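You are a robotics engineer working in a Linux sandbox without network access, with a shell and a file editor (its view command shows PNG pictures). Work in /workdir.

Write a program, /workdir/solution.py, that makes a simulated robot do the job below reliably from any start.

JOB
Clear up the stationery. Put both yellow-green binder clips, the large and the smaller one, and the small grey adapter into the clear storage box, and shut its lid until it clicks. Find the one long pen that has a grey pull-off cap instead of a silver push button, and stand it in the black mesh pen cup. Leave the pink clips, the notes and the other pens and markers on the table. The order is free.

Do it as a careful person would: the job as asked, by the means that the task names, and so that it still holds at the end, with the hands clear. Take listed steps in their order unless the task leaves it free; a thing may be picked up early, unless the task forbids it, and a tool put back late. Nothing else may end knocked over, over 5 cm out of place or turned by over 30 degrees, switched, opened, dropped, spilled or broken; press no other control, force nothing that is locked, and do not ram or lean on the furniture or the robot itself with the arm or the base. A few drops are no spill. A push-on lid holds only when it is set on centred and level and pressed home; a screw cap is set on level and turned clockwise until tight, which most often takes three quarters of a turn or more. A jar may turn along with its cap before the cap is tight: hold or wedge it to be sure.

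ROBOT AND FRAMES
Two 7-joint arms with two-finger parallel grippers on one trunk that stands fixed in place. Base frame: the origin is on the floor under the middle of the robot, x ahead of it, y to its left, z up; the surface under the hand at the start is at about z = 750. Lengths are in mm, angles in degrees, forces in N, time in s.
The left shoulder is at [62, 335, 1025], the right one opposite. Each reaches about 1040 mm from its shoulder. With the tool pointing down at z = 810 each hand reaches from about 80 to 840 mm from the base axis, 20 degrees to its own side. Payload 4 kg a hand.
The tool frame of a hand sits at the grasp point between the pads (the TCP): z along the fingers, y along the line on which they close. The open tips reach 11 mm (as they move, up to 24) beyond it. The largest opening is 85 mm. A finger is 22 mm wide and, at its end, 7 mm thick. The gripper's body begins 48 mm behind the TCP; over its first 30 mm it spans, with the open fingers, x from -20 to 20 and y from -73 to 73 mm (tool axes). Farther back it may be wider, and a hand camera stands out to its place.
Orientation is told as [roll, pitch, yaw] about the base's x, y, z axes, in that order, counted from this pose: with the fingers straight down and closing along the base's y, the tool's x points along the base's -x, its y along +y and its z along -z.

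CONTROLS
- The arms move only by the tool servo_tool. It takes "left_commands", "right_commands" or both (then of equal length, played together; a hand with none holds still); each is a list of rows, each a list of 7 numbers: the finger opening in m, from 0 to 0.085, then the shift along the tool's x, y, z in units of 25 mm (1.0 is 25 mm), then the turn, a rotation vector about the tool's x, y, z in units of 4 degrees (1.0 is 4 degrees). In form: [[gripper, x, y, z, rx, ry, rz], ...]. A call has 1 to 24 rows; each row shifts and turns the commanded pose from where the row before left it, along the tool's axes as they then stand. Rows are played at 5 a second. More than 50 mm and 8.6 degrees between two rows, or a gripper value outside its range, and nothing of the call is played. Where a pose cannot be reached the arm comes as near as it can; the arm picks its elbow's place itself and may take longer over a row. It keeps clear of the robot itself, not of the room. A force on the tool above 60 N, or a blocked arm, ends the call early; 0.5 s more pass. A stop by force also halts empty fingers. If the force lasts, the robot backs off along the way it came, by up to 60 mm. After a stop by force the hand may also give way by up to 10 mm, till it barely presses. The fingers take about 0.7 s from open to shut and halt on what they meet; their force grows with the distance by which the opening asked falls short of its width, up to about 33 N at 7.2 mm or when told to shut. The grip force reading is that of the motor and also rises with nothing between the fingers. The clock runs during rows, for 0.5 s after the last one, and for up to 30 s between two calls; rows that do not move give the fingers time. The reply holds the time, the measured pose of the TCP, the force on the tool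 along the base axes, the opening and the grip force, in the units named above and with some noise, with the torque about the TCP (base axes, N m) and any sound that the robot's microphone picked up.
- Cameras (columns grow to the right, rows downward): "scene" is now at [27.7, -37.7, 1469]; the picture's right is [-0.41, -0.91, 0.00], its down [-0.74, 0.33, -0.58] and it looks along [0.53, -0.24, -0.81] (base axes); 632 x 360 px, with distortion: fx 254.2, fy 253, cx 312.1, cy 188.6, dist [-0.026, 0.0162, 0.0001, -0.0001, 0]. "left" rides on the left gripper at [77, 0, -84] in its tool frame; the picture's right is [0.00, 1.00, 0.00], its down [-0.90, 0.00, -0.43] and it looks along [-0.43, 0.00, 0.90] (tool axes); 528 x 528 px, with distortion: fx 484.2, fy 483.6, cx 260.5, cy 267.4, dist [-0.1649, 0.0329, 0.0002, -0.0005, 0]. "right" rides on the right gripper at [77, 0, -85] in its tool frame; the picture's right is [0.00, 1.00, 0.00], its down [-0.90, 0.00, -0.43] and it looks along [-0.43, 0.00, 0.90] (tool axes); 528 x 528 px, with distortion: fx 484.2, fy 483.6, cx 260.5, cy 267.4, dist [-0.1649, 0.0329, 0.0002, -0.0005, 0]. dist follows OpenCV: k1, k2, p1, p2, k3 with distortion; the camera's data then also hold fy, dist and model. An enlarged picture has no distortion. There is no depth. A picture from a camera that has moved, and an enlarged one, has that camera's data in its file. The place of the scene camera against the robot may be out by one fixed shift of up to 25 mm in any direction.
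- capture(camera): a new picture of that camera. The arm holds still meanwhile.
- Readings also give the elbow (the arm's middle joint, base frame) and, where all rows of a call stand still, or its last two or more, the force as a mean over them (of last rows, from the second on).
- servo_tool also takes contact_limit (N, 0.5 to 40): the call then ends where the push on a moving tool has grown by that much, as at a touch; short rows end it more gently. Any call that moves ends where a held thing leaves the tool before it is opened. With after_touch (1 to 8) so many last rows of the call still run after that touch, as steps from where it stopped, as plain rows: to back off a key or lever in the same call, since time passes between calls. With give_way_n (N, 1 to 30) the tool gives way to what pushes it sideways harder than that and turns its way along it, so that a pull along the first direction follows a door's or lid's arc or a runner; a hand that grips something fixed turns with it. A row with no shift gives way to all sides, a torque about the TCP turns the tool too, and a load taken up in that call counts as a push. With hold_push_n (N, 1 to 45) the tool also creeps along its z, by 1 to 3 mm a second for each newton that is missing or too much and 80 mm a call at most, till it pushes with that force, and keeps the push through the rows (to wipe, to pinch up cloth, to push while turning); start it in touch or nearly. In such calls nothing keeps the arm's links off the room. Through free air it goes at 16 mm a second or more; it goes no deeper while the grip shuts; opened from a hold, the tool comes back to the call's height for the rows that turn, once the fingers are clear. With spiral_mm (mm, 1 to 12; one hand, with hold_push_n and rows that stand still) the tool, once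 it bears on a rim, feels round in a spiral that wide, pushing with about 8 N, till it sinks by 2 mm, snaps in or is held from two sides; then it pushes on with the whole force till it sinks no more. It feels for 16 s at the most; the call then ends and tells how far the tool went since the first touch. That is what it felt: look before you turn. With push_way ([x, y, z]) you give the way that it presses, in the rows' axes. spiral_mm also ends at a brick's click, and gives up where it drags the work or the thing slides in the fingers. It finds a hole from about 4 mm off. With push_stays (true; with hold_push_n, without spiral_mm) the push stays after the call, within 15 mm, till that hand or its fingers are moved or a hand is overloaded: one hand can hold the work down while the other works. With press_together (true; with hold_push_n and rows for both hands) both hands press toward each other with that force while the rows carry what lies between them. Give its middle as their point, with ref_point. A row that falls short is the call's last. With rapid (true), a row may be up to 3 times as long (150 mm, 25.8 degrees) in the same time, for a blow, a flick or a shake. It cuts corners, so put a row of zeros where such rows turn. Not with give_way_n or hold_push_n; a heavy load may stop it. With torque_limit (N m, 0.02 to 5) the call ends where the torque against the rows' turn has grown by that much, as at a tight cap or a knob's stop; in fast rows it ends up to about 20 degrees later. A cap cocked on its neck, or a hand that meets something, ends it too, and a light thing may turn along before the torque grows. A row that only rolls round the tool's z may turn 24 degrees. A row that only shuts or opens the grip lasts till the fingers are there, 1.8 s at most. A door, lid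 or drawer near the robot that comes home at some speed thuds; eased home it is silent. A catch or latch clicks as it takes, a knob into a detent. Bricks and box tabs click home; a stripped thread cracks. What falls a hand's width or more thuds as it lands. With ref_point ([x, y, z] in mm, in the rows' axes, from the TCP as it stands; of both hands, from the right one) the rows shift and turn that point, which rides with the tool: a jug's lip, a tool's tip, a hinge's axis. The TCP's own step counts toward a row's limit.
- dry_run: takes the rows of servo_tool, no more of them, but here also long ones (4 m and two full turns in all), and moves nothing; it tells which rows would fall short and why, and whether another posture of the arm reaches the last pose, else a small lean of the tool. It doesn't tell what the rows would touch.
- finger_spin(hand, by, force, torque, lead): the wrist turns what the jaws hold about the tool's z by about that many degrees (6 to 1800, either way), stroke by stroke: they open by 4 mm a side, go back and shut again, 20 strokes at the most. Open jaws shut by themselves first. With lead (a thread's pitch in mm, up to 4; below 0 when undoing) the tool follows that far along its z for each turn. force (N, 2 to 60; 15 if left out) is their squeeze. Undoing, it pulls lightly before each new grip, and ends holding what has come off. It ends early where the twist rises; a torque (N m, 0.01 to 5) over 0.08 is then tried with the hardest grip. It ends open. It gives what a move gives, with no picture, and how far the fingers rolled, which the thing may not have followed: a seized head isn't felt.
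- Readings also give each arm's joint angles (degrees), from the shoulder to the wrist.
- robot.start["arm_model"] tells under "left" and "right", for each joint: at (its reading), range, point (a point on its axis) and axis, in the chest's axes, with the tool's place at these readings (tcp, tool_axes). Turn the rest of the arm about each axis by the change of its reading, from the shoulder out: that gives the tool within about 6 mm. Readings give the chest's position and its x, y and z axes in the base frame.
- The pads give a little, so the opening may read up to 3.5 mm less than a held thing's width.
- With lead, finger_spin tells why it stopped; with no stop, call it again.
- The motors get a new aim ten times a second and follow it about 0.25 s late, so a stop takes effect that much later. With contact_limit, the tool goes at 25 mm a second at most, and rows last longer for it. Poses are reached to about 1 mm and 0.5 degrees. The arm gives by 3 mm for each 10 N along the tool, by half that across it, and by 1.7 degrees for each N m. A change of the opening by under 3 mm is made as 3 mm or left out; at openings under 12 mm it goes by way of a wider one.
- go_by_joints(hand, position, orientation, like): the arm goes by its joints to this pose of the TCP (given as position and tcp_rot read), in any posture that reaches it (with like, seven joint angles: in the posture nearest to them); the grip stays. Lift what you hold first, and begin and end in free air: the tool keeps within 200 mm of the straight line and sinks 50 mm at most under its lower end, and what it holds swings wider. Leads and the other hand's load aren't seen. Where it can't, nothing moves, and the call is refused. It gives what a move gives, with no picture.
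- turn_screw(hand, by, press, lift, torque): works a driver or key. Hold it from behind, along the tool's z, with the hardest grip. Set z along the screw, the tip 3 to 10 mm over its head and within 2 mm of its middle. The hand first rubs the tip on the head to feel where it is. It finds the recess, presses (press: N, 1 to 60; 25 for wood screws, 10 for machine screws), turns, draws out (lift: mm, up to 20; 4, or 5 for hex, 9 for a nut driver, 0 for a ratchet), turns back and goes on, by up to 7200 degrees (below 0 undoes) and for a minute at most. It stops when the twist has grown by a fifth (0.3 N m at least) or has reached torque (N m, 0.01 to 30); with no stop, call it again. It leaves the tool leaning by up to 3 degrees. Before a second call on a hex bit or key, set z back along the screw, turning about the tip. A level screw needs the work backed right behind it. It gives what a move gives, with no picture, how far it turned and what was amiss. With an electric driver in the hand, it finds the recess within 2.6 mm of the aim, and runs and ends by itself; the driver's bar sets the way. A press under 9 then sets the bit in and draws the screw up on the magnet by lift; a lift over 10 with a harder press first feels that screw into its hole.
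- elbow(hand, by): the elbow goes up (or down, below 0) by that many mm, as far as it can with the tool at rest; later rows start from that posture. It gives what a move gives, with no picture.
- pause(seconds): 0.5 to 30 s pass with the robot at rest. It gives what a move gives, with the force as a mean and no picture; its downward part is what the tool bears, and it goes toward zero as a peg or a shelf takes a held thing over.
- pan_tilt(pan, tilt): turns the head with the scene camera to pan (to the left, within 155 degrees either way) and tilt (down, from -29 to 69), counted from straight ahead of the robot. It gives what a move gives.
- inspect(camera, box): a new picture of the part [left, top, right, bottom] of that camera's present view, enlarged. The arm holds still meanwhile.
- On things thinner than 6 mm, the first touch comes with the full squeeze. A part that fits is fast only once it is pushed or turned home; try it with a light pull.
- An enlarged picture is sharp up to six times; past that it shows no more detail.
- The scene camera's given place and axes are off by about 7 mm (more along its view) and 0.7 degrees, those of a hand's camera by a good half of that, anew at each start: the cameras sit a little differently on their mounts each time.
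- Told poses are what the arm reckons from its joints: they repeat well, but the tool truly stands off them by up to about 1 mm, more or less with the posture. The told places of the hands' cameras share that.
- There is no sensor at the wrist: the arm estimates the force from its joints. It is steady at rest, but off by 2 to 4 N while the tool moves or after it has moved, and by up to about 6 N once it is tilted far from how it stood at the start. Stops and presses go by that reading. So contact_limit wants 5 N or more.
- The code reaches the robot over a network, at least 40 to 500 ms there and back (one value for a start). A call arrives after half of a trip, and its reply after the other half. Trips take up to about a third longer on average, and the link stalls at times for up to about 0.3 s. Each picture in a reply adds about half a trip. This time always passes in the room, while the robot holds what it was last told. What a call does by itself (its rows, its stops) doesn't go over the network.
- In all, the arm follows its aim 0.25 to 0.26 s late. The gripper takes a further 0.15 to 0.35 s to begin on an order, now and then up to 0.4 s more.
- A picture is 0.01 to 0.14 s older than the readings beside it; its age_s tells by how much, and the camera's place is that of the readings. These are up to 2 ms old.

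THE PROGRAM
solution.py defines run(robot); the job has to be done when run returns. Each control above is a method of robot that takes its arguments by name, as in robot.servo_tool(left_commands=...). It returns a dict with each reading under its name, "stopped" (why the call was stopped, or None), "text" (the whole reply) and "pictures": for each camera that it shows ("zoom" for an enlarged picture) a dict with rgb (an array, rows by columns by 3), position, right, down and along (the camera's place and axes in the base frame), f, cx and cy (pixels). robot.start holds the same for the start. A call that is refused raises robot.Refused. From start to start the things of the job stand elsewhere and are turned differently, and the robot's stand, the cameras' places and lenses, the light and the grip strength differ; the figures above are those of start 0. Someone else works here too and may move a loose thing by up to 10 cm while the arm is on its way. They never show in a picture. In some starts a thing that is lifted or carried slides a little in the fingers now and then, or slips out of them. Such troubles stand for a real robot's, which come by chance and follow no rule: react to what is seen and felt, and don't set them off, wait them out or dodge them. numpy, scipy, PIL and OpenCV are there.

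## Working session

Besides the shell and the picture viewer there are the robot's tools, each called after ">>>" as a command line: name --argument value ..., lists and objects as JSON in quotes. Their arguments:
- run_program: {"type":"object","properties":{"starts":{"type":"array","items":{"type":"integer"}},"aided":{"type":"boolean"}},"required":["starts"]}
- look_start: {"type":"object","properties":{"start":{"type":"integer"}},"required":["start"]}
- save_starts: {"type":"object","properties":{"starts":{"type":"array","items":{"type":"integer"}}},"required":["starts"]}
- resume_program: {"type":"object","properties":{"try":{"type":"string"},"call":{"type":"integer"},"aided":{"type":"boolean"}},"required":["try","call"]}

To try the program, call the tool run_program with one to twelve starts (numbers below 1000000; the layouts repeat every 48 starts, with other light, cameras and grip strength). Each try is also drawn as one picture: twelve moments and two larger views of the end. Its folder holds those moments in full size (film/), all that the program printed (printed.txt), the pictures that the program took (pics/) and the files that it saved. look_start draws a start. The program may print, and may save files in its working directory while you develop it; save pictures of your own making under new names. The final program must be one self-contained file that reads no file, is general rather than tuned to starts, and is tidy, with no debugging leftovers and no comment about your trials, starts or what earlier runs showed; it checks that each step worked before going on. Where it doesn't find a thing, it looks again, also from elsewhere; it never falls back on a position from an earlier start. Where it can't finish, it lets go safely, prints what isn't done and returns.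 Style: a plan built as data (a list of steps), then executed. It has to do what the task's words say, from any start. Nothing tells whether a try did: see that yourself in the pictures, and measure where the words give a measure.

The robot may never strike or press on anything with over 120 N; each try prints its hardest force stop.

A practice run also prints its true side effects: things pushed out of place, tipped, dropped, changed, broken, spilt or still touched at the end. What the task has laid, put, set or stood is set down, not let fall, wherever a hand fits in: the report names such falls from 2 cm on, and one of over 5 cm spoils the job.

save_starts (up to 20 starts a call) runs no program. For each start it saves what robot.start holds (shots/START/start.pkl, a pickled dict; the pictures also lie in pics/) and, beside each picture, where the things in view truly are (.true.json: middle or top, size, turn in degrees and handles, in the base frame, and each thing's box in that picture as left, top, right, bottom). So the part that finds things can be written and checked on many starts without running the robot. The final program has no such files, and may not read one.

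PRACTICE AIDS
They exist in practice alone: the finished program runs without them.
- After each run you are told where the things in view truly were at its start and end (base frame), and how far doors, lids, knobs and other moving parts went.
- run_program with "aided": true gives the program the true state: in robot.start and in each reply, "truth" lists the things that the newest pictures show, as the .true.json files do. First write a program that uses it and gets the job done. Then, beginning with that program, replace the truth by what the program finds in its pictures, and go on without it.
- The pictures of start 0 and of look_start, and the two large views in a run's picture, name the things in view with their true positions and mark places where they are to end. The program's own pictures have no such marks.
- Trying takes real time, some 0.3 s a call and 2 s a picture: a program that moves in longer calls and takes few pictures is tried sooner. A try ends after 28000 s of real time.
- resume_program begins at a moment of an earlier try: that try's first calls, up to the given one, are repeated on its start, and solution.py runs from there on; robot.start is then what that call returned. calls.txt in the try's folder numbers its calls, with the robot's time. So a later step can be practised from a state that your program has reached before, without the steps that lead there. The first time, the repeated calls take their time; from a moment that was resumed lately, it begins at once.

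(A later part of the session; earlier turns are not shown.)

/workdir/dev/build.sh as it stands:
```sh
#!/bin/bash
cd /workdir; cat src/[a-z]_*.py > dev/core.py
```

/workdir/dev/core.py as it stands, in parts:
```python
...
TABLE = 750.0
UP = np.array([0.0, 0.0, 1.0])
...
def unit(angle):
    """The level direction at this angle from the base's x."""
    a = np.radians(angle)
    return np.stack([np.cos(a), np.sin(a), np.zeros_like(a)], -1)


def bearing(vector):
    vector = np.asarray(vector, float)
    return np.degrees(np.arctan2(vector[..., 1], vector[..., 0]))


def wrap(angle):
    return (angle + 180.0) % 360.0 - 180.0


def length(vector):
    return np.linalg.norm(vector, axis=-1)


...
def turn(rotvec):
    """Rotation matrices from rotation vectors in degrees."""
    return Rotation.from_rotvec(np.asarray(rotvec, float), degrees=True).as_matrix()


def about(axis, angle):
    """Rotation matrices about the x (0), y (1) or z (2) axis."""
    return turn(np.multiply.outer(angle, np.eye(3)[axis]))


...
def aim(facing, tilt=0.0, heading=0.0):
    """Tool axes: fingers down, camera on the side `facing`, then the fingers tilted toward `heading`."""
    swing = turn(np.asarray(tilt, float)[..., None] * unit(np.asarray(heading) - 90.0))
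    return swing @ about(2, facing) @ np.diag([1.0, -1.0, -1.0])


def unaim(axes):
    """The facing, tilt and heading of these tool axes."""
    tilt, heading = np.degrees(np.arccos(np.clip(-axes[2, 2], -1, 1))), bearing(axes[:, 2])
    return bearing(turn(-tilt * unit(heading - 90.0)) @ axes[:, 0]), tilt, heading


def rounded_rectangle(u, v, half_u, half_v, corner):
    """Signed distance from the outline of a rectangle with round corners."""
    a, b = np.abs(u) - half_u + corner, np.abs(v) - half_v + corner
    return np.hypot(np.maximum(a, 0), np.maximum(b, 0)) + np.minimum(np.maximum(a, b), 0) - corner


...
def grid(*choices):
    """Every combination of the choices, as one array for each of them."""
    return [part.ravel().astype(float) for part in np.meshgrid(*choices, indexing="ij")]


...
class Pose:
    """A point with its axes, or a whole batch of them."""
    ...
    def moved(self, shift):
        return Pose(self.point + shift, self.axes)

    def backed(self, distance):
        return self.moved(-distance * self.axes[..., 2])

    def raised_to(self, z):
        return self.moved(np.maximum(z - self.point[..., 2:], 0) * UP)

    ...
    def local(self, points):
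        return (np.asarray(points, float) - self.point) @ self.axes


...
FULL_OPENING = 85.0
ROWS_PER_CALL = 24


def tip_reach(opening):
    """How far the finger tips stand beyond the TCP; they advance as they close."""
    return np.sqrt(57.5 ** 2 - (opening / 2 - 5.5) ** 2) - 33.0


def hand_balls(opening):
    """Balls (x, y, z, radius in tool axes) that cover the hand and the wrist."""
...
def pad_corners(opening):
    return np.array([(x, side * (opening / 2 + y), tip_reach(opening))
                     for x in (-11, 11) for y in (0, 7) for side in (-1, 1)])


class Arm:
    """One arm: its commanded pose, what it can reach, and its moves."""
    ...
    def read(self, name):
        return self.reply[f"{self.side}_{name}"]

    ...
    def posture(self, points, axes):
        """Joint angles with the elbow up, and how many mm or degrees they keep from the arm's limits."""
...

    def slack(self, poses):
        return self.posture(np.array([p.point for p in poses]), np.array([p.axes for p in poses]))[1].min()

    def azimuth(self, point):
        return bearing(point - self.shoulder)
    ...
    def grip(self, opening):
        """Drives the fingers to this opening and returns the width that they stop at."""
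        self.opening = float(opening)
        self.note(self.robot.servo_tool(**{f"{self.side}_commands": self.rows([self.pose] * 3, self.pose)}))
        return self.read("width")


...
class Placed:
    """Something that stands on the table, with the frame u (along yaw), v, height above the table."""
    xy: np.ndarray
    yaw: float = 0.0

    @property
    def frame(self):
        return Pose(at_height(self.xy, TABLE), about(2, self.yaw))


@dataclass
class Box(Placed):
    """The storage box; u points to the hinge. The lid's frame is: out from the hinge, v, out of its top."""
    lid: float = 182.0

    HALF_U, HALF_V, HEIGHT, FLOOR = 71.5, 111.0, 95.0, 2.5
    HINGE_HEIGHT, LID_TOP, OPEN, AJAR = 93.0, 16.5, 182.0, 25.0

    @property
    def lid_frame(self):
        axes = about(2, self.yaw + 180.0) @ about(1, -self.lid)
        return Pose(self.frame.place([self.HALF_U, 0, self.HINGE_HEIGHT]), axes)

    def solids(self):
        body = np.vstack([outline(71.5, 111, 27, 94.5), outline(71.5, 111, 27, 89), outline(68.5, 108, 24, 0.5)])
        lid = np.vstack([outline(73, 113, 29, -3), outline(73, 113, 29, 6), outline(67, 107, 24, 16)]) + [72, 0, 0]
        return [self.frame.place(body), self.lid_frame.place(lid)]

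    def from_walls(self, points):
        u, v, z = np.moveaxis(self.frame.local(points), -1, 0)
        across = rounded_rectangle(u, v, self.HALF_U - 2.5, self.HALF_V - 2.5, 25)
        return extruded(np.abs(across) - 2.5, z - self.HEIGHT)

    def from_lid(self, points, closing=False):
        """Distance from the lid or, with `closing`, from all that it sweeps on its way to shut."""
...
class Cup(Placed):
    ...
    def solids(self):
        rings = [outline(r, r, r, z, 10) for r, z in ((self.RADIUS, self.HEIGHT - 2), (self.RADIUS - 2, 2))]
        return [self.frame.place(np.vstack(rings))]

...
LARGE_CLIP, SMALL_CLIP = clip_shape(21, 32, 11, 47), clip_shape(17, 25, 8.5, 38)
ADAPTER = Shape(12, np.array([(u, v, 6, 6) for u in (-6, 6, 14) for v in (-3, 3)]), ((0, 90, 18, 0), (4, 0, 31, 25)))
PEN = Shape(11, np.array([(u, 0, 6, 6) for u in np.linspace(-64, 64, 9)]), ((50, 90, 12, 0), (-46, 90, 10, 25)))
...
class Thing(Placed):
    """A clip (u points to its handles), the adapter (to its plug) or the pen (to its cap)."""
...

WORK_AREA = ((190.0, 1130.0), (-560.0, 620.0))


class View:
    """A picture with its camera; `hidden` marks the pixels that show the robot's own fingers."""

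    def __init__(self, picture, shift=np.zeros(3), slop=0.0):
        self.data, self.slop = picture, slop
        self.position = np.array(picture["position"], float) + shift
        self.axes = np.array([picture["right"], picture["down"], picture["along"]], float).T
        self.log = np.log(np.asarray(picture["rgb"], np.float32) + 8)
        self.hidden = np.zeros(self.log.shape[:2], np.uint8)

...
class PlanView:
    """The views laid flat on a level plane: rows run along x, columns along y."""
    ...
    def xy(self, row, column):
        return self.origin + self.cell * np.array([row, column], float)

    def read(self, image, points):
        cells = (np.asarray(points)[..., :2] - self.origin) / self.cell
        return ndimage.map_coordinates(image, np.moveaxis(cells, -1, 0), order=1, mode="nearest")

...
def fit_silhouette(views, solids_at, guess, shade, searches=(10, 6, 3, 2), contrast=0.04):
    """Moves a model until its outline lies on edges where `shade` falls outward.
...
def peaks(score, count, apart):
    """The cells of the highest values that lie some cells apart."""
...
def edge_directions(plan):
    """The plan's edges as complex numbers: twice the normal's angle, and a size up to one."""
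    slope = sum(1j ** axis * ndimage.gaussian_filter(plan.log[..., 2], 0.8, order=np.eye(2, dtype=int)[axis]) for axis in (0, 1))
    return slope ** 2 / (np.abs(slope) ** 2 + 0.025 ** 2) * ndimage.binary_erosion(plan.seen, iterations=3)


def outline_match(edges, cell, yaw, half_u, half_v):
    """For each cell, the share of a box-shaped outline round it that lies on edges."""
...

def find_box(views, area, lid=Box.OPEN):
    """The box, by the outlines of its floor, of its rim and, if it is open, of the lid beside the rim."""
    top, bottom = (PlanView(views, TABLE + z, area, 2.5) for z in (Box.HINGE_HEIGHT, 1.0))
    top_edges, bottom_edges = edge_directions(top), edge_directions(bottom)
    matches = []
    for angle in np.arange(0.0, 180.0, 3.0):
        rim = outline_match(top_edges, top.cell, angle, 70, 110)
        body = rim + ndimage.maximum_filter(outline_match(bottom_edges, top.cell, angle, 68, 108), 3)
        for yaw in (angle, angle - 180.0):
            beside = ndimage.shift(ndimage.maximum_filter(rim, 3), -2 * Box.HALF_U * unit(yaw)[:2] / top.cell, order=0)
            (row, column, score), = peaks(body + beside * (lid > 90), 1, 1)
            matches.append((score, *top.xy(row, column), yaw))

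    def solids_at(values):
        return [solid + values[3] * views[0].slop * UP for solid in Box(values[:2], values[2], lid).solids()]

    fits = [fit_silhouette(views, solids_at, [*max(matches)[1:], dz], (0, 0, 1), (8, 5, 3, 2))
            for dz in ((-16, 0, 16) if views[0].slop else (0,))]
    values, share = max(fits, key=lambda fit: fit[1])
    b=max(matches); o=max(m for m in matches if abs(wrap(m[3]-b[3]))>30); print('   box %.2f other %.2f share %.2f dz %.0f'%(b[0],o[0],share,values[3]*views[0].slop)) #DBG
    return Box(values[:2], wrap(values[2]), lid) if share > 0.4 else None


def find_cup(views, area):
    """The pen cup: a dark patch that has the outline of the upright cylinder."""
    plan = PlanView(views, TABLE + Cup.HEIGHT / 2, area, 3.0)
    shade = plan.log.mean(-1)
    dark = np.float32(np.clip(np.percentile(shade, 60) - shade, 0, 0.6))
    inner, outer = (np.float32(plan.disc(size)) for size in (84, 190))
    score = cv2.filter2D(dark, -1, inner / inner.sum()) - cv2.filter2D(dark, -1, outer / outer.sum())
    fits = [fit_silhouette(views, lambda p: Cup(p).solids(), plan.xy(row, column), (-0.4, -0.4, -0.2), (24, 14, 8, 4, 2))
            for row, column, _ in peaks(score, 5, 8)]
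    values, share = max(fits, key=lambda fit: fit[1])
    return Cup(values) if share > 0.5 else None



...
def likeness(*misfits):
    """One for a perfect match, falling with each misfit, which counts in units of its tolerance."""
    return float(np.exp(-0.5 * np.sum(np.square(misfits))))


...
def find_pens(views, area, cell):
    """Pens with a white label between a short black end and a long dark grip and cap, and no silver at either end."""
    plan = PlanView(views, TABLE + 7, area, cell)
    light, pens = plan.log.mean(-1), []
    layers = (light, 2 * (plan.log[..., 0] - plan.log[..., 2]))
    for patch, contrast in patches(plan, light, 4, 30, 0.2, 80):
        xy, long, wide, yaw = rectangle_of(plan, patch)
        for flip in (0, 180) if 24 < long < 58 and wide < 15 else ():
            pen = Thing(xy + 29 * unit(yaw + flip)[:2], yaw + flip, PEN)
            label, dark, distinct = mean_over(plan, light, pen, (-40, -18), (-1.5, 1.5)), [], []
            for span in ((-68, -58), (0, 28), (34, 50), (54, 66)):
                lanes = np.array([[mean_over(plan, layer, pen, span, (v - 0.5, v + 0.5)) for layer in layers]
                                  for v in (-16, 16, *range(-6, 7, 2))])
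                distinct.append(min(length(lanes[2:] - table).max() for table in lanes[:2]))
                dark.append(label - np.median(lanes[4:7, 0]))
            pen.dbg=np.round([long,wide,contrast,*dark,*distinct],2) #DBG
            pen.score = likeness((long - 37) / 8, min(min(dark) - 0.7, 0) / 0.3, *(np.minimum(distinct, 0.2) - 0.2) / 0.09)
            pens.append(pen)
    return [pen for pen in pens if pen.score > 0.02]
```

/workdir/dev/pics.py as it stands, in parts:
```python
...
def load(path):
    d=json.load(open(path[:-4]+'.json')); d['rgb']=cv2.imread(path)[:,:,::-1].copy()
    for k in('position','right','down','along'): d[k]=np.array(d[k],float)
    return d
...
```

```bash
cd /workdir; python - <<'E'
s=open('src/d_vision.py').read()
s=s.replace("likeness((long - 37) / 8, min(min(dark) - 0.7, 0) / 0.3, *(np.minimum(distinct, 0.2) - 0.2) / 0.09)","likeness((long - 39) / 10, min(min(dark) - 0.7, 0) / 0.3, *(np.minimum(distinct, 0.4) - 0.4) / 0.15)")
old=s[s.index("def find_box"):s.index("def find_cup")]
new='''def find_box(views, area, lid=Box.OPEN, yaw=None):
    """The box, by the outlines of its floor, its rim and the open lid beside that; `yaw` is a rough guess."""
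    top, bottom = (PlanView(views, TABLE + z, area, 2.5) for z in (Box.HINGE_HEIGHT, 1.0))
    top_edges, bottom_edges = edge_directions(top), edge_directions(bottom)
    matches = []
    for angle in np.arange(0.0, 180.0, 3.0) if yaw is None else yaw + np.arange(-45.0, 46.0, 3.0):
        rim = outline_match(top_edges, top.cell, angle, 70, 110)
        body = rim + ndimage.maximum_filter(outline_match(bottom_edges, top.cell, angle, 68, 108), 3)
        for way in (angle, angle - 180.0) if yaw is None else (angle,):
            beside = ndimage.shift(ndimage.maximum_filter(rim, 3), -2 * Box.HALF_U * unit(way)[:2] / top.cell, order=0)
            (row, column, score), = peaks(body + beside * (lid == Box.OPEN), 1, 1)
            matches.append((score, *top.xy(row, column), way))

    def box_at(values):
        return Box(values[:2], wrap(values[2]), lid, values[3] * views[0].unsure)

    fits = [fit_silhouette(views, lambda values: box_at(values).solids(), [*max(matches)[1:], rise], (0, 0, 1), (8, 5, 3, 2))
            for rise in ((-16, 0, 16) if views[0].unsure else (0,))]
    values, share = max(fits, key=lambda fit: fit[1])
    log('box match %.2f share %.2f'%(max(matches)[0],share),values) #DBG
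    return box_at(values) if share > 0.45 and max(matches)[0] > 0.5 else None


def lid_angle(view, box):
    """How far the lid stands open, by the edges along its rim; zero where no raised lid shows."""
    def rim_at(values):
        return replace(box, lid=values[0]).solids()[1:]

    fits = [fit_silhouette([view], rim_at, [angle], None, (8, 4, 2), 0.025) for angle in np.arange(30.0, 186.0, 5.0)]
    (angle,), share = max(((values, share * (values[0] > Box.AJAR)) for values, share in fits), key=lambda fit: fit[1])
    log('lid angle %.0f share %.2f'%(angle,share)) #DBG
    return 0.0 if share < 0.75 else Box.OPEN if angle > 172 else angle


'''
s=s.replace(old,new).replace("slop=0.0):\n        self.data, self.slop = picture, slop","unsure=False):\n        self.data, self.unsure = picture, unsure")
s=s.replace('''    """A picture with its camera; `hidden` marks the pixels that show the robot's own fingers."""''','''    """A picture with its camera, whose height may be `unsure`; `hidden` marks the robot's own fingers."""''')
s=s.replace('''def find_cup(views, area):
    """The pen cup: a dark patch that has the outline of the upright cylinder."""''','''def find_cup(views, area, last=None):
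    """The pen cup: a dark patch that has the outline of the upright cylinder."""''')
s=s.replace('''    fits = [fit_silhouette(views, lambda p: Cup(p).solids(), plan.xy(row, column), (-0.4, -0.4, -0.2), (24, 14, 8, 4, 2))
            for row, column, _ in peaks(score, 5, 8)]
    values, share = max(fits, key=lambda fit: fit[1])
''','''    guesses = [plan.xy(row, column) for row, column, _ in peaks(score, 5, 8)] + ([last.xy] if last else [])
    fits = [fit_silhouette(views, lambda xy: Cup(xy).solids(), guess, (-0.4, -0.4, -0.2), (24, 14, 8, 4, 2)) for guess in guesses]
    values, share = max(fits, key=lambda fit: fit[1])
    log('cup',np.round([f[1] for f in fits],2),values) #DBG
''')
s+='''

def free_room(views, area, cell):
    """A plan of the table, and for each of its cells the distance to the nearest thing or edge."""
    plan = PlanView(views, TABLE + 3, area, cell)
    light, tint = plan.log.mean(-1), plan.log - plan.log.mean(-1, keepdims=True)
    bare = plan.seen & (length(cv2.blur(tint, (3, 3)) - np.median(tint[plan.seen], 0)) < 0.11)
    usual = np.median(light[bare]) if bare.any() else 0.0
    weight = np.float32(bare & (np.abs(light - usual) < 0.5))
    ground = cv2.GaussianBlur(light * weight, (0, 0), 30 / cell) / (cv2.GaussianBlur(weight, (0, 0), 30 / cell) + 1e-6)
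    bare &= np.abs(light - ground) < 0.22
    return plan, ndimage.distance_transform_edt(np.pad(bare, 1))[1:-1, 1:-1] * cell
'''
open('src/d_vision.py','w').write(s)
s=open('src/c_things.py').read()
s=s.replace('''    lid: float = 182.0

''','''    lid: float = 182.0
    rise: float = 0.0

''').replace('''    @property
    def lid_frame(self):''','''    @property
    def frame(self):
        return super().frame.moved(self.rise * UP)

    @property
    def lid_frame(self):''')
open('src/c_things.py','w').write(s)

s=open('src/a_base.py').read()
s+='''
def log(*a): #DBG
    with np.printoptions(precision=2,suppress=True,linewidth=200): #DBG
        print(*[round(float(x),2) if isinstance(x,(float,np.floating)) else x for x in a],file=open('log.txt','a')) #DBG
'''
open('src/a_base.py','w').write(s)
E
cat > src/e_plan.py <<'E'

# --------------------------------------------------------------------------- planning the moves

@dataclass
class Way:
    """Key poses from free air to a goal, the opening to go with, and the cost of going so."""
    poses: list
    opening: float
    cost: float
    width: float = 0.0


@dataclass
class Load:
    """What a hand holds: the thing as it lay, its frame in the tool's axes, and the width of the grip."""
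    thing: Thing
    frame: Pose
    width: float

    @property
    def balls(self):
        return np.column_stack([self.frame.place(self.thing.shape.balls[:, :3]), self.thing.shape.balls[:, 3]])


def lowest(poses, balls):
    return (poses.place(balls[:, :3])[..., 2] - balls[:, 3]).min(-1)


def shortfall(value, wanted):
    """A cost that grows from zero, where the value is as wanted, to one, where it is zero."""
    return np.clip(1 - value / wanted, 0, None) ** 2


class Planner:
    """Picks, among many ways of making a move, the one that is easiest to reach and keeps clear of the room."""

    def __init__(self):
        self.box = self.cup = None
        self.stowed = np.zeros((0, 3))

    def distance(self, points):
        return np.min([np.full(points.shape[:-1], 500.0)] + [thing.distance(points) for thing in (self.box, self.cup) if thing], 0)

    def ceiling(self):
        """The height above which the hands meet nothing."""
        return max([TABLE + 110] + ([self.box.solids()[1][:, 2].max()] if self.box else [])) + 25

    def gap(self, poses, opening, load=None):
        """How far the hand and its load keep from box and cup, or zero if the hand is too low over the table."""
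        hand = hand_balls(opening)
        balls = np.vstack([hand, load.balls]) if load else hand
        centres = poses.place(balls[:, :3])
        headroom = np.clip(0.3 * (tip_reach(opening) - hand[:, 2]) - 7, -2, 25)
        high_enough = (centres[:, :len(hand), 2] - hand[:, 3] - headroom).min(-1) > TABLE
        return (self.distance(centres) - balls[:, 3]).min(-1) * high_enough

    def choose(self, arm, keys, cost, opening, load=None, roomy=14.0):
        """The best of a batch of ways, each of which leads through the poses `keys` to the last one."""
        slack = np.min([arm.posture(key.point, key.axes)[1] for key in keys], 0)
        cost = cost + 40 * shortfall(slack, 25)
        left = np.flatnonzero((slack > 0) & np.isfinite(cost))
        gap = np.full(len(cost), -1.0)
        for part in np.array_split(left, 1 + len(left) // 1000):
            gap[part] = self.gap(keys[-1][part], opening, load)
        left = left[gap[left] > 2]
        left = left[np.argsort(cost[left] + 60 * shortfall(gap[left], roomy))[:250]]
        if not len(left):
            return None
        stops = [keys[0].raised_to(self.ceiling() + 30), *keys]
        for a, b in zip(stops, stops[1:]):
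            run = a.point[left] - b.point[left]
            for t in np.linspace(0, 1, 2 + int(length(run).max() / 15))[1:]:
                gap[left] = np.minimum(gap[left], self.gap(b[left].moved(t * run), opening, load))
        cost = np.where(gap[left] > 2, cost[left] + 60 * shortfall(gap[left], roomy), np.inf)
        best = left[cost.argmin()]
        return Way([key[best] for key in keys], opening, cost.min()) if np.isfinite(cost.min()) else None

    def look(self, arm, target, distance, slant=0.0, avoid=()):
        """A pose from which the hand camera has a clear view of the target, other than from the places `avoid`."""
        facing, tilt, heading = grid(np.arange(-150, 151, 15), (0, 12, 25, 38, 50, 62), (-90, -45, 0, 45, 90, 180))
        azimuth = arm.azimuth(target)
        axes = aim(azimuth + facing, tilt, azimuth + heading)
        sight = axes @ CAMERA_SIGHT
        poses = Pose(target - distance * sight - axes @ CAMERA_PLACE, axes)
        poses = poses.moved(np.maximum(self.ceiling() - lowest(poses, arm.balls()), 0)[:, None] / sight[:, 2:] * sight)
        eyes = poses.place(CAMERA_PLACE)
        slack = arm.posture(poses.point, poses.axes)[1]
        cost = (np.abs(np.degrees(np.arccos(-sight[:, 2])) - slant) + 0.15 * np.abs(facing) + 0.2 * tilt
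                + 0.1 * (length(eyes - target) - distance) + 40 * shortfall(slack, 25))
        if target[2] < TABLE + 30:
            rays = target + np.linspace(0.1, 0.7, 25)[:, None, None] * (eyes - target)
            cost += 50 * np.minimum(shortfall(self.distance(rays).min(0), 30), 1)
        for eye in avoid:
            cost += 80 * shortfall(length(eyes - eye), 0.7 * distance)
        cost[(slack < 0) | (sight[:, 2] > -0.4)] = np.inf
        return Way([poses[cost.argmin()]], arm.opening, cost.min()) if np.isfinite(cost.min()) else None

    def grasp(self, arm, thing, room=None, pitch_wanted=0.0):
        """A way to put the pads on both sides of the thing, their tips just clear of the table."""
        flip, pitch, roll = grid((0, 180), np.arange(-45, 66, 7.5), (-12, -6, 0, 6, 12))
        ways = []
        for (place, closing, width, extra), play in product(thing.shape.grips, (8.0, 4.5)):
            axes = aim(thing.yaw + closing - 90 + flip) @ about(1, pitch) @ about(0, roll)
            x, side, back = grid(np.linspace(-11, 11, 12), (-1, 1), np.arange(0.5, 16))
            faces = Pose(np.zeros((len(axes), 3)), axes).place(np.stack([x, side * width / 2, tip_reach(width) - back], -1))
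            z = TABLE + 1.3 - np.min([(axes @ pad_corners(w).T)[:, 2].min(-1) for w in (width, width + 2 * play)], 0)
            touching = faces[..., 2] + z[:, None] < TABLE + thing.shape.height
            area = 2.0 * np.minimum(touching[:, side < 0].sum(1), touching[:, side > 0].sum(1))
            middle = (faces * touching[..., None]).sum(1) / np.maximum(touching.sum(1), 1)[:, None]
            poses = Pose((thing.frame.place([place, 0, 0]) - middle) * [1, 1, 0] + z[:, None] * UP, axes)
            cost = extra + 3 * (8 - play) + 0.6 * np.abs(pitch - pitch_wanted) + 1.5 * np.abs(roll) + 0.05 * arm.turn_to(axes)
            cost += np.where(area < 20, np.inf, 60 * shortfall(area, 70))
            if pitch_wanted:
                cost += np.where(axes[:, :, 0] @ unit(thing.yaw) * place > 0, np.inf, 0)
            if room:
                tips = poses.place(pad_corners(width + 2 * play + 6))
                cost += 40 * shortfall(room[0].read(room[1], tips), 3).mean(-1)
            way = self.choose(arm, [poses.backed(110), poses.backed(55), poses], cost, width + 2 * play)
            ways += [replace(way, width=width)] if way else []
        return min(ways, key=lambda way: way.cost, default=None)

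    def setting(self, load, spots, axes, floor):
        """Poses that bring the load over these spots and just above the floor, and how far it then falls."""
        origin = Pose(np.zeros((len(axes), 3)), axes)
        tips = origin.place(pad_corners(load.width))[..., 2].min(-1)
        z = floor + 2.5 - np.minimum(lowest(origin, load.balls), tips)
        middle = origin.place(load.frame.place([0, 0, load.thing.shape.height / 2]))
        fall = z + middle[:, 2] - floor - load.thing.shape.height / 2
        return Pose((spots - middle) * [1, 1, 0] + z[:, None] * UP, axes), fall

    def into_box(self, arm, load):
        """A way to set the load on the box's floor, beside what lies there."""
        leans = np.array([(0, 0)] + list(product((10, 18, 26, 34), (-40, 0, 40))))
        u, v, facing, lean = grid((-38, -19, 0, 19, 38), (-56, -28, 0, 28, 56), np.arange(0, 360, 15), range(len(leans)))
        tilt, heading = leans[lean.astype(int)].T
        axes = aim(self.box.yaw + facing, tilt, arm.azimuth(self.box.frame.point) + heading)
        poses, fall = self.setting(load, self.box.frame.place(np.stack([u, v, 0 * u], -1)), axes, TABLE + Box.FLOOR)
        cost = 0.5 * tilt + 2 * fall + np.where(fall > 17, 300, 0) + 0.03 * arm.turn_to(axes)
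        if len(self.stowed):
            low = poses.place(np.vstack([load.balls[:, :3], pad_corners(load.width + 10)]))
            apart = length(low[:, :, None] - self.box.frame.place(self.stowed)).min((1, 2))
            cost += 35 * shortfall(apart, 22)
        return self.choose(arm, [poses.backed(150), poses.backed(25), poses], cost, load.width + 10, load)

    def onto_table(self, arm, load, spots, costs):
        """A way to lay the load down on one of these spots, as level as it lay before."""
        index, spin = grid(range(len(spots)), np.arange(0, 360, 20))
        index = index.astype(int)
        poses, _ = self.setting(load, spots[index], about(2, spin) @ load.frame.axes.T, TABLE)
        cost = costs[index] + 0.05 * arm.turn_to(poses.axes)
        return self.choose(arm, [poses.backed(110), poses.backed(25), poses], cost, load.width + 10, load, 40.0)

    def into_cup(self, arm, load):
        """A way to lower the pen upright into the middle of the cup."""
        ends = load.frame.place([(-70, 0, 6), (70, 0, 6)])
        foot, head = ends[np.argsort(-length(ends))]
        down = (foot - head) / length(foot - head)
        upright = turn([0, -np.degrees(np.arctan2(down[0], down[2])), 0])
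        spin, tilt, heading = grid(np.arange(0, 360, 10), (0, 5, 10), np.arange(0, 360, 45))
        axes = aim(spin, tilt, heading) @ upright
        poses = Pose(self.cup.frame.place([0, 0, Cup.FLOOR + 2]) - axes @ foot, axes)
        cost = 2 * tilt + 0.1 * np.abs(wrap(bearing(axes[..., 2]) - arm.azimuth(poses.point)))
        cost += 40 * shortfall(self.gap(poses.backed(40), 40.0), 10)
        return self.choose(arm, [poses.moved((Cup.HEIGHT + 25) * UP), poses.moved(20 * UP), poses], cost, load.width, load)

    def drag(self, arm, thing):
        """A way to lay the shut fingers' tips on the thing, and the shift that draws it into the open."""
        tilt, heading, facing = grid(np.arange(0, 76, 7.5), np.arange(0, 360, 15), (-60, 0, 60))
        axes = aim(heading + facing, tilt, heading)
        corners = Pose(np.zeros((len(axes), 3)), axes).place(pad_corners(0.0))
        low = corners[..., 2] < corners[..., 2].min(-1, keepdims=True) + 3
        tip = (corners * low[..., None]).sum(1) / low.sum(1)[:, None]
        poses = Pose(thing.frame.place([0, 0, thing.shape.height]) - tip, axes)
        cost = 0.5 * tilt + 0.1 * np.abs(facing)
        way = self.choose(arm, [poses.backed(130).moved(8 * UP), poses.moved(8 * UP), poses], cost, 0.0)
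        if way is None:
            return None, None
        shifts = 60 * unit(np.arange(0, 360, 15))
        ends = Pose(way.poses[-1].point + shifts, np.tile(way.poses[-1].axes, (len(shifts), 1, 1)))
        free = np.min([self.gap(ends.moved(-t * shifts), 0.0) for t in (0, 0.3, 0.6)], 0)
        goals = thing.frame.point + shifts
        above = self.distance(goals[:, None] + np.array([20, 50, 80])[:, None] * UP).min(1)
        merit = np.minimum(above, 90) - 0.2 * length(goals[:, :2] - OPEN_MIDDLE)
        merit[(free < 2) | (arm.posture(ends.point, ends.axes)[1] < 0)] = -np.inf
        return (way, shifts[merit.argmax()]) if np.isfinite(merit.max()) else (None, None)

    def lid_swing(self, arm):
        """A way for the shut fingers to get behind the lid, and the poses with which they swing it over."""
        r, v, tilt, heading = grid((55, 80, 105, 124), (-90, -45, 0, 45, 90), (30, 42, 54, 66, 78), np.arange(0, 360, 15))
        axes, balls = aim(heading, tilt, heading), hand_balls(0.0)
        tip = np.array([0, 0, tip_reach(0.0) - 4])
        finger = balls[:, 2] > tip[2] - 42
        angles = np.linspace(self.box.lid, Box.AJAR, 2 + int((self.box.lid - Box.AJAR) / 13))
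        lids = [replace(self.box, lid=angle) for angle in angles]
        spots = np.stack([r, v, 0 * r + Box.LID_TOP + 2], -1)
        arc = [Pose(lid.lid_frame.place(spots) - axes @ tip, axes) for lid in lids]
        left = np.flatnonzero(np.min([arm.posture(key.point, key.axes)[1] for key in arc], 0) > -20)
        arc, cost = [key[left] for key in arc], 0.2 * (124 - r[left]) + 0.1 * tilt[left]
        standoffs, gaps = [], []
        for n, lid in enumerate(lids):
            standoff = np.zeros(len(left))
            for _ in range(6):
                poses = arc[n].moved(standoff[:, None] * lid.lid_frame.axes[:, 2])
                standoff += np.maximum(balls[finger, 3] - lid.from_lid(poses.place(balls[finger, :3])), 0).max(-1) * 1.2
            arc[n] = arc[n].moved(standoff[:, None] * lid.lid_frame.axes[:, 2])
            centres = arc[n].place(balls[:, :3])
            fixed = np.minimum(lid.from_walls(centres), self.cup.distance(centres) if self.cup else np.inf) - balls[:, 3]
            swept = lid.from_lid(centres[:, ~finger], closing=True) - balls[~finger, 3]
            gaps.append(np.min([fixed.min(-1), swept.min(-1) + 4, arm.posture(arc[n].point, arc[n].axes)[1]], 0))
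            standoffs.append(standoff)
        gap, standoffs = np.min(gaps, 0), np.array(standoffs)
        cost += np.where(gap > 3, 60 * shortfall(gap, 25), np.inf) + 0.8 * standoffs.max(0)
        cost += 0.4 * np.abs(np.diff(standoffs, axis=0)).sum(0)
        start = arc[0].moved(10 * lids[0].lid_frame.axes[:, 2])
        way = self.choose(arm, [start.backed(110), start], cost, 0.0, roomy=8.0)
        if way is None:
            return None, None
        best = length(start.point - way.poses[-1].point) + length(start.axes[..., 2] - way.poses[-1].axes[:, 2])
        log('lid swing r,v,tilt,heading',[a[left][best.argmin()] for a in (r,v,tilt,heading)],'standoff',standoffs[:,best.argmin()].round(),'gap',gap[best.argmin()],'cost',way.cost) #DBG
        return way, [key[best.argmin()] for key in arc]

    def lid_press(self, arm):
        """A way to bring the shut fingers' tips down on the lid, near its catch."""
        r, v, tilt, heading = grid((118, 130), (-60, -30, 0, 30, 60), np.arange(0, 61, 7.5), np.arange(-60, 61, 20))
        heading += arm.azimuth(self.box.frame.point)
        axes = aim(heading, tilt, heading)
        corners = Pose(np.zeros((len(axes), 3)), axes).place(pad_corners(0.0))
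        low = corners[..., 2] < corners[..., 2].min(-1, keepdims=True) + 0.5
        tip = (corners * low[..., None]).sum(1) / low.sum(1)[:, None]
        poses = Pose(replace(self.box, lid=0.0).lid_frame.place(np.stack([r, v, 0 * r + Box.LID_TOP], -1)) - tip, axes)
        cost = tilt + 0.3 * np.abs(v) + 0.5 * (130 - r) + 0.05 * arm.turn_to(axes)
        cost += np.where(arm.posture(poses.point - 20 * UP, axes)[1] > 0, 0, np.inf)
        return self.choose(arm, [poses.moved(75 * UP), poses.moved(18 * UP)], cost, 0.0)
E
python - <<'E'
s=open('/workdir/src/b_arm.py').read()
s=s.replace('''ROWS_PER_CALL = 24
''','''ROWS_PER_CALL = 24
CAMERA_PLACE, CAMERA_SIGHT = np.array([77.0, 0.0, -84.0]), np.array([-0.385, 0.0, 0.923])
''')
s=s.replace('''    def slack(self, poses):
        return self.posture(np.array([p.point for p in poses]), np.array([p.axes for p in poses]))[1].min()

''','''    def balls(self):
        hand = hand_balls(self.load.width if self.load else self.opening)
        return np.vstack([hand, self.load.balls]) if self.load else hand

    def turn_to(self, axes):
        return np.degrees(np.arccos(np.clip(((axes * self.pose.axes).sum((-1, -2)) - 1) / 2, -1, 1)))

''')
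open('/workdir/src/b_arm.py','w').write(s)
s=open('/workdir/src/d_vision.py').read()
s=s.replace("WORK_AREA = ((190.0, 1130.0), (-560.0, 620.0))\n","WORK_AREA = ((190.0, 1130.0), (-560.0, 620.0))\nOPEN_MIDDLE = np.array([480.0, -40.0])\n")
open('/workdir/src/d_vision.py','w').write(s)
E
dev/build.sh; cd dev; cat > t8.py <<'E'
import core
from core import *
import pickle,json,glob,time,sys
core.log=lambda *a:None
def layout(s):
    class R: start=pickle.load(open(f'../shots/{s}/start.pkl','rb'))
    T={}
    for f in glob.glob(f'../shots/{s}/**/*.true.json',recursive=True):
        d=json.load(open(f)); d=d if isinstance(d,list) else d.get('things',d)
        for t in d:
            if t['name']=='medium binder clip':
                j=[u for u in d if u['name']=='medium green clip jaw']
                if not j or length(np.array(j[0]['centre'])-t['centre'])>10: continue
            T[t['name']]=t
    return R,T
def fmt(w):
    if w is None: return '   -    '
    f,t,h=unaim(w.poses[-1].axes); return '%4.0f/%2.0f '%(w.cost,t)
if __name__=='__main__':
  for s in map(int,sys.argv[1:]) if sys.argv[1:] else range(30):
    R,T=layout(s); arms=[Arm(R,'left'),Arm(R,'right')]; P=Planner(); t=time.time()
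    b=T['storage box']; P.box=Box(np.array(b['centre'][:2]),b['yaw'])
    if 'pen cup' in T: P.cup=Cup(np.array(T['pen cup']['centre'][:2]))
    out='%2d box %4.0f %4.0f %4.0f|'%(s,*P.box.xy,P.box.yaw)
    for n,shape in (('large binder clip',LARGE_CLIP),('medium binder clip',SMALL_CLIP),('adapter',ADAPTER)):
        if n not in T: out+=' '*36+'|'; continue
        th=Thing(np.array(T[n]['centre'][:2]),T[n]['yaw'],shape)
        for a in arms:
            w=P.grasp(a,th); out+=fmt(w); p=None
            if w:
                g=w.poses[-1]; p=P.into_box(a,Load(th,Pose(g.local(th.frame.point),g.axes.T@th.frame.axes),w.width))
            out+=fmt(p)+','
        out+='|'
    out+='lid '+''.join(fmt(P.lid_swing(a)[0]) for a in arms); P.box.lid=0.
    out+='pr '+''.join(fmt(P.lid_press(a)) for a in arms)
    if 'capped pen' in T and P.cup:
        th=Thing(np.array(T['capped pen']['centre'][:2])+[0,5.5],90,PEN); w=P.grasp(arms[0],th,pitch_wanted=37.5); out+='pen'+fmt(w)
        if w:
            g=w.poses[-1]; out+=fmt(P.into_cup(arms[0],Load(th,Pose(g.local(th.frame.point),g.axes.T@th.frame.axes),w.width)))
    print(out,'%.0fs'%(time.time()-t),flush=True)
E
python t8.py
```

```text
 0 box  717 -109   41|   5/ 0   29/18 ,   5/ 0    8/ 0 ,|   4/ 0   27/18 ,   4/ 0    8/ 0 ,|   6/ 8   22/18 ,  16/15   14/10 ,|lid   48/66    -    pr   29/23    5/ 0 pen   5/38    6/53  2s
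 1 box  637  -93  114|   5/ 0   18/10 ,   3/ 0    6/ 0 ,|   5/ 0   17/10 ,   4/ 0    6/ 0 ,|   1/ 0   16/10 ,   6/ 8    9/ 0 ,|lid   46/66    -    pr   29/23    5/ 0 pen  32/10    7/83  3s
 2 box  845  -58 -109|   6/ 0   87/34 ,   3/ 0   55/26 ,|   5/ 0   82/34 ,   5/ 0   50/34 ,|   2/ 0   73/34 ,   7/ 0   45/26 ,|lid   52/66   42/66 pr   45/38   46/38 pen   5/38    5/53  2s
 3 box  691 -137 -130|   8/ 0   29/18 ,   1/ 0    7/ 0 ,|   4/ 0   28/18 ,   4/ 0    7/ 0 ,|  32/ 8   25/18 ,  31/ 8    8/ 0 ,|lid   43/66   46/66 pr   32/23   21/15 pen  27/53    4/38  3s
 4 box  776 -176   93|   4/ 0    -    ,   4/ 0   18/10 ,|   3/ 0    -    ,   1/ 0   16/10 ,| 110/53   71/34 ,   8/ 8   13/10 ,|lid   46/66   45/66 pr   52/45   22/15 pen   5/38    5/53  2s
 5 box  834 -176   67|   4/ 0    -    ,   4/ 0   28/18 ,|                                    |   7/ 0    -    ,   2/ 0   24/18 ,|lid   42/66   69/66 pr   59/53   30/23 pen   5/38    5/53  1s
 6 box  823 -123   38|   1/ 0  115/34 ,   4/ 0   27/18 ,|                                    |  20/12   88/34 ,   7/ 0   27/18 ,|lid   56/66    -    pr   45/38   22/15 pen   5/38    6/53  1s
 7 box  775 -155  152|  98/53    -    ,  29/38   42/34 ,|  11/ 8    -    ,   3/ 0   16/10 ,|  31/45    -    ,   4/ 0   14/10 ,|lid   44/66   65/66 pr   55/45   30/23 pen   5/38    5/53  2s
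 8 box  811 -255   30|   4/ 0    -    ,   5/ 0   21/10 ,|   7/ 0    -    ,   2/ 0   20/10 ,|  57/45    -    ,   9/ 0   16/10 ,|lid   91/66    -    pr   59/53   17/ 8 pen   5/38    6/53  1s
 9 box  621 -130    0|   -       -    ,   -       -    ,|   6/ 0   13/10 ,   3/ 0    6/ 0 ,|   -       -    ,  30/ 0    5/ 0 ,|lid   93/66  127/54 pr   13/ 8    5/ 0 pen  14/38    5/53  2s
10 box  799 -163   47|   3/ 0    -    ,   6/ 0   18/10 ,|   2/ 0    -    ,   7/ 0   19/10 ,|   1/ 0    -    ,   6/ 8   12/10 ,|lid   54/66    -    pr   48/38   21/15 pen   5/38    6/53  2s
11 box  754 -223   45|   6/ 0    -    ,   3/ 0   10/ 0 ,|   5/ 0    -    ,   4/ 0    8/ 0 ,|  20/23    -    ,   3/ 0    9/ 0 ,|lid   45/66   93/66 pr   51/45    6/ 0 pen   5/38    5/53  2s
12 box  662  -65   79|   4/ 0   17/10 ,   4/ 0    7/ 0 ,|   0/ 0   16/10 ,   0/ 0    7/ 0 ,|  19/16   14/10 ,   9/ 0    7/ 0 ,|lid   56/66   54/66 pr   24/15    5/ 0 pen   5/38    5/53  3s
13 box  763  -46   37|   1/ 0   28/18 ,   0/ 0   21/10 ,|   7/ 8   25/18 ,   7/ 0   21/10 ,|   0/ 0   24/18 ,   1/ 0   18/10 ,|lid   58/66    -    pr   29/23   21/15 pen   5/38    5/53  2s
14 box  736 -117  169|   3/ 0   57/18 ,   3/ 0   12/ 0 ,|                                    |  24/30   36/26 ,   3/ 0   11/ 0 ,|lid   43/66   50/66 pr   45/38   30/23 pen   5/38    5/53  2s
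15 box  651 -136 -101|   3/ 0   17/10 ,   -       -    ,|                                    |   8/ 0   14/10 ,   1/ 0    7/ 0 ,|lid   60/66   73/66 pr   21/15    5/ 0 pen  23/45    4/45  2s
16 box  593 -179  170|                                    |   1/ 0   17/10 ,   3/ 0    6/ 0 ,|  15/15   15/10 ,   3/ 0    6/ 0 ,|lid   56/66   66/54 pr   30/23    5/ 0 pen   5/38    7/53  3s
17 box  596 -199  -88|   6/ 0   19/10 ,   3/ 0    7/ 0 ,|                                    |   3/ 0   17/10 ,   5/ 0    7/ 0 ,|lid   88/66   73/66 pr   20/15    5/ 0 pen  33/46    4/46  3s
18 box  794 -183 -156|   3/ 0    -    ,   6/ 0   22/10 ,|   3/ 0    -    ,   6/ 0   21/10 ,|   4/ 0    -    ,   4/ 0   18/10 ,|lid   42/66   48/66 pr   59/45   37/23 pen   5/38    7/53  2s
19 box  693 -279   54|   8/ 0   89/34 ,   1/ 0    7/ 0 ,|   6/ 0   83/34 ,   3/ 0    7/ 0 ,|   8/ 0   76/34 ,   1/ 0    6/ 0 ,|lid   43/66   55/66 pr   51/45    6/ 0 pen   5/38    5/53  2s
20 box  795 -146  -27|   9/ 0    -    ,  19/30   29/10 ,|   1/ 0    -    ,   8/ 0   20/10 ,|   8/ 8   85/34 ,   4/ 0   15/10 ,|lid    -      91/66 pr   36/30   21/15 pen   5/38    7/53  2s
21 box  726 -182  -54|   3/ 0   63/26 ,  24/30   38/18 ,|   4/ 0   60/26 ,  10/ 8   14/ 0 ,|   1/ 0   45/26 ,   8/ 0    6/ 0 ,|lid    -      49/66 pr   30/23    6/ 0 pen   5/38    5/53  2s
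22 box  829 -188    4|  16/23    -    ,  16/15   33/18 ,|   2/ 0    -    ,   7/ 0   23/10 ,|   7/ 0    -    ,   2/ 0   18/10 ,|lid    -       -    pr   49/38   21/15 pen   5/38    5/53  1s
23 box  650  -87  -38|   0/ 0   21/10 ,   3/ 0    6/ 0 ,|   8/ 0   19/10 ,   1/ 0    6/ 0 ,|   3/ 0   18/10 ,   6/ 0    6/ 0 ,|lid    -      50/66 pr    6/ 0    5/ 0 pen   5/38    6/53  3s
24 box  681 -293  114|   6/ 0  441/34 ,   3/ 0    6/ 0 ,|   7/ 7    -    ,   1/ 0    6/ 0 ,|  17/23    -    ,  17/23   11/ 0 ,|lid   57/66   68/66 pr   59/53    6/ 0 pen   5/38    5/53  2s
25 box  881 -104 -142|  13/ 8    -    ,   4/ 0  403/34 ,|   8/ 0    -    ,   1/ 0    -    ,|   1/ 0    -    ,   8/ 0    -    ,|lid   42/66   44/66 pr   62/53   53/45 pen   5/38    5/53  1s
26 box  639 -228  150|  20/30   46/18 ,  46/38   18/ 0 ,|                                    |  28/23   37/26 ,   4/ 0    6/ 0 ,|lid   42/66   55/66 pr   44/38    5/ 0 pen   5/38    7/53  2s
27 box  718 -226   13|   4/ 0   68/34 ,   4/ 0    6/ 0 ,|                                    |   2/ 0   43/34 ,   7/ 0    6/ 0 ,|lid   92/66    -    pr   37/30    6/ 0 pen   5/38    5/53  1s
28 box  637  -58   75|   1/ 0    6/ 0 ,   9/ 0    7/ 0 ,|   3/ 0    6/ 0 ,   6/ 0    7/ 0 ,|   4/ 0    6/ 0 ,   5/ 0    7/ 0 ,|lid   42/66   67/66 pr   20/15    5/ 0 pen  32/ 8   37/88  3s
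29 box  594 -245   26| 101/53   32/18 , 101/53   24/ 0 ,|   5/ 0   26/18 ,   5/ 0    7/ 0 ,|   2/ 0   23/18 ,  12/ 8   10/ 0 ,|lid   48/66   99/66 pr   28/23    6/ 0 pen   5/38    6/53  2s
```

```bash
cd /workdir; python - <<'E'
s=open('src/e_plan.py').read()
old=s[s.index("    def into_box"):s.index("    def onto_table")]
new='''    def into_box(self, arm, load):
        """A way to set the load on the box's floor, beside what lies there; at full stretch, from a little above it."""
        ways = []
        for us, vs, tilts, headings, lifts in (
                ((-38, -19, 0, 19, 38), (-56, -28, 0, 28, 56), (0, 9, 18, 26), (-40, 0, 40), (0,)),
                ((-50, -40, -28, 28, 40, 50), (-75, -50, -25, 0, 25, 50, 75), (20, 25, 30, 36), (-24, 0, 24), (0, 11, 24))):
            u, v, facing, tilt, heading, lift = grid(us, vs, np.arange(0, 360, 15), tilts, headings, lifts)
            axes = aim(self.box.yaw + facing, tilt, arm.azimuth(self.box.frame.point) + heading)
            poses, fall = self.setting(load, self.box.frame.place(np.stack([u, v, 0 * u], -1)), axes, TABLE + Box.FLOOR)
            poses, fall = poses.moved(lift[:, None] * UP), fall + lift
            cost = 0.5 * tilt + 2 * fall + np.select([fall > 42, fall > 18], [np.inf, 100]) + 0.03 * arm.turn_to(axes)
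            cost[(tilt == 0) & (heading != 0)] = np.inf
            low = poses.place(np.vstack([load.balls[:, :3], pad_corners(load.width + 10)]))
            for point in self.box.frame.place(self.stowed):
                cost += 12 * shortfall(length(low - point).min(1), 24)
            ways.append(self.choose(arm, [poses.backed(150), poses.backed(25), poses], cost, load.width + 10, load))
            if ways[-1] and ways[-1].cost < 50:
                break
        return cheapest(ways)

'''
s=s.replace(old,new)
s=s.replace('''class Planner:''','''def cheapest(ways):
    return min(filter(None, ways), key=lambda way: way.cost, default=None)


class Planner:''')
s=s.replace("        return min(ways, key=lambda way: way.cost, default=None)\n","        return cheapest(ways)\n")
s=s.replace('''        r, v, tilt, heading = grid((55, 80, 105, 124), (-90, -45, 0, 45, 90), (30, 42, 54, 66, 78), np.arange(0, 360, 15))
        axes, balls = aim(heading, tilt, heading), hand_balls(0.0)''','''        r, v, tilt, heading, spin = grid((55, 78, 100, 124), (-92, -45, 0, 45, 92), (35, 50, 62, 74), np.arange(0, 360, 15),
                                         (-90, -45, 0, 45, 90))
        axes, balls = aim(heading + spin, tilt, heading), hand_balls(0.0)''')
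s=s.replace('''        left = np.flatnonzero(np.min([arm.posture(key.point, key.axes)[1] for key in arc], 0) > -20)
''','''        rim = rounded_rectangle(r - 72, v, 73, 113, 29) > -25
        left = np.flatnonzero(rim & (np.min([arm.posture(key.point, key.axes)[1] for key in arc], 0) > -20))
''')
s=s.replace("0.2 * (124 - r[left]) + 0.1 * tilt[left]","0.2 * (124 - r[left]) + 0.3 * tilt[left] + 0.05 * np.abs(spin[left])")
s=s.replace("best = length(start.point - way.poses[-1].point) + length(start.axes[..., 2] - way.poses[-1].axes[:, 2])","best = length(start.place([1, 0, 1]) - way.poses[-1].place([1, 0, 1]))")
s=s.replace("(r,v,tilt,heading)]","(r,v,tilt,heading,spin)]")
open('src/e_plan.py','w').write(s)
E
dev/build.sh; cd dev; cat > t9.py <<'E'
from t8 import *
core.log=lambda *a:print('    ',*[np.array(x).astype(int).tolist() if not isinstance(x,str) else x for x in a])
for s in (0,8,9,17,20,22,27):
    R,T=layout(s); arms=[Arm(R,'left'),Arm(R,'right')]; P=Planner(); t=time.time()
    b=T['storage box']; P.box=Box(np.array(b['centre'][:2]),b['yaw']); print(s,P.box)
    for a in arms: print('  ',a.side,fmt(P.lid_swing(a)[0]),round(time.time()-t,1))
E
python t9.py; python t8.py 2 24 25
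```

```text
0 Box(xy=array([ 717., -109.]), yaw=41.0, lid=182.0, rise=0.0)
     lid swing r,v,tilt,heading [124, -92, 62, 285, 0] standoff [19, 17, 15, 12, 12, 12, 11, 9, 8, 8, 8, 9, 10, 10] gap 17 cost 61
   left   61/62  0.8
   right    -     1.6
8 Box(xy=array([ 811., -255.]), yaw=30.0, lid=182.0, rise=0.0)
     lid swing r,v,tilt,heading [124, -92, 62, 315, -45] standoff [31, 32, 27, 23, 23, 21, 17, 16, 15, 14, 12, 12, 11, 10] gap 6 cost 91
   left   91/62  0.2
   right    -     0.8
9 Box(xy=array([ 621., -130.]), yaw=0.0, lid=182.0, rise=0.0)
     lid swing r,v,tilt,heading [55, -92, 62, 270, 0] standoff [21, 22, 22, 21, 19, 17, 16, 13, 12, 12, 12, 11, 11, 11] gap 9 cost 104
   left  105/62  0.7
     lid swing r,v,tilt,heading [55, 92, 50, 90, 0] standoff [37, 38, 38, 36, 33, 29, 24, 18, 13, 13, 11, 10, 10, 10] gap 3 cost 129
   right  129/50  1.8
17 Box(xy=array([ 596., -199.]), yaw=-88.0, lid=182.0, rise=0.0)
     lid swing r,v,tilt,heading [78, 92, 62, 0, 0] standoff [21, 23, 23, 22, 19, 18, 17, 14, 12, 12, 13, 11, 11, 11] gap 8 cost 103
   left  104/62  0.6
     lid swing r,v,tilt,heading [124, 92, 62, 75, 0] standoff [23, 15, 12, 11, 11, 11, 10, 9, 7, 5, 4, 5, 7, 8] gap 12 cost 88
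   right   88/62  2.2
20 Box(xy=array([ 795., -146.]), yaw=-27.0, lid=182.0, rise=0.0)
   left    -     0.1
     lid swing r,v,tilt,heading [55, 92, 62, 60, 0] standoff [22, 23, 23, 22, 20, 19, 17, 15, 12, 11, 13, 11, 11, 11] gap 7 cost 110
   right  110/62  0.7
22 Box(xy=array([ 829., -188.]), yaw=4.0, lid=182.0, rise=0.0)
   left    -     0.1
   right    -     0.5
27 Box(xy=array([ 718., -226.]), yaw=13.0, lid=182.0, rise=0.0)
     lid swing r,v,tilt,heading [55, -92, 62, 285, 0] standoff [21, 23, 23, 22, 19, 18, 17, 14, 12, 12, 13, 11, 11, 11] gap 8 cost 108
   left  109/62  0.4
   right    -     1.2
 2 box  845  -58 -109|   6/ 0  113/36 ,   3/ 0   50/30 ,|   5/ 0   99/36 ,   5/ 0   45/30 ,|   2/ 0   97/36 ,   7/ 0   45/26 ,|lid   65/62   60/62 pr   45/38   46/38 pen   5/38    5/53  5s
24 box  681 -293  114|   6/ 0  229/36 ,   3/ 0    6/ 0 ,|   7/ 7  230/36 ,   1/ 0    6/ 0 ,|  17/23  232/36 ,  17/23   11/ 0 ,|lid   67/62   77/62 pr   59/53    6/ 0 pen   5/38    5/53  4s
25 box  881 -104 -142|  13/ 8    -    ,   4/ 0   90/30 ,|   8/ 0    -    ,   1/ 0   82/30 ,|   1/ 0    -    ,   8/ 0   73/30 ,|lid   58/62   58/62 pr   62/53   53/45 pen   5/38    5/53  4s
```

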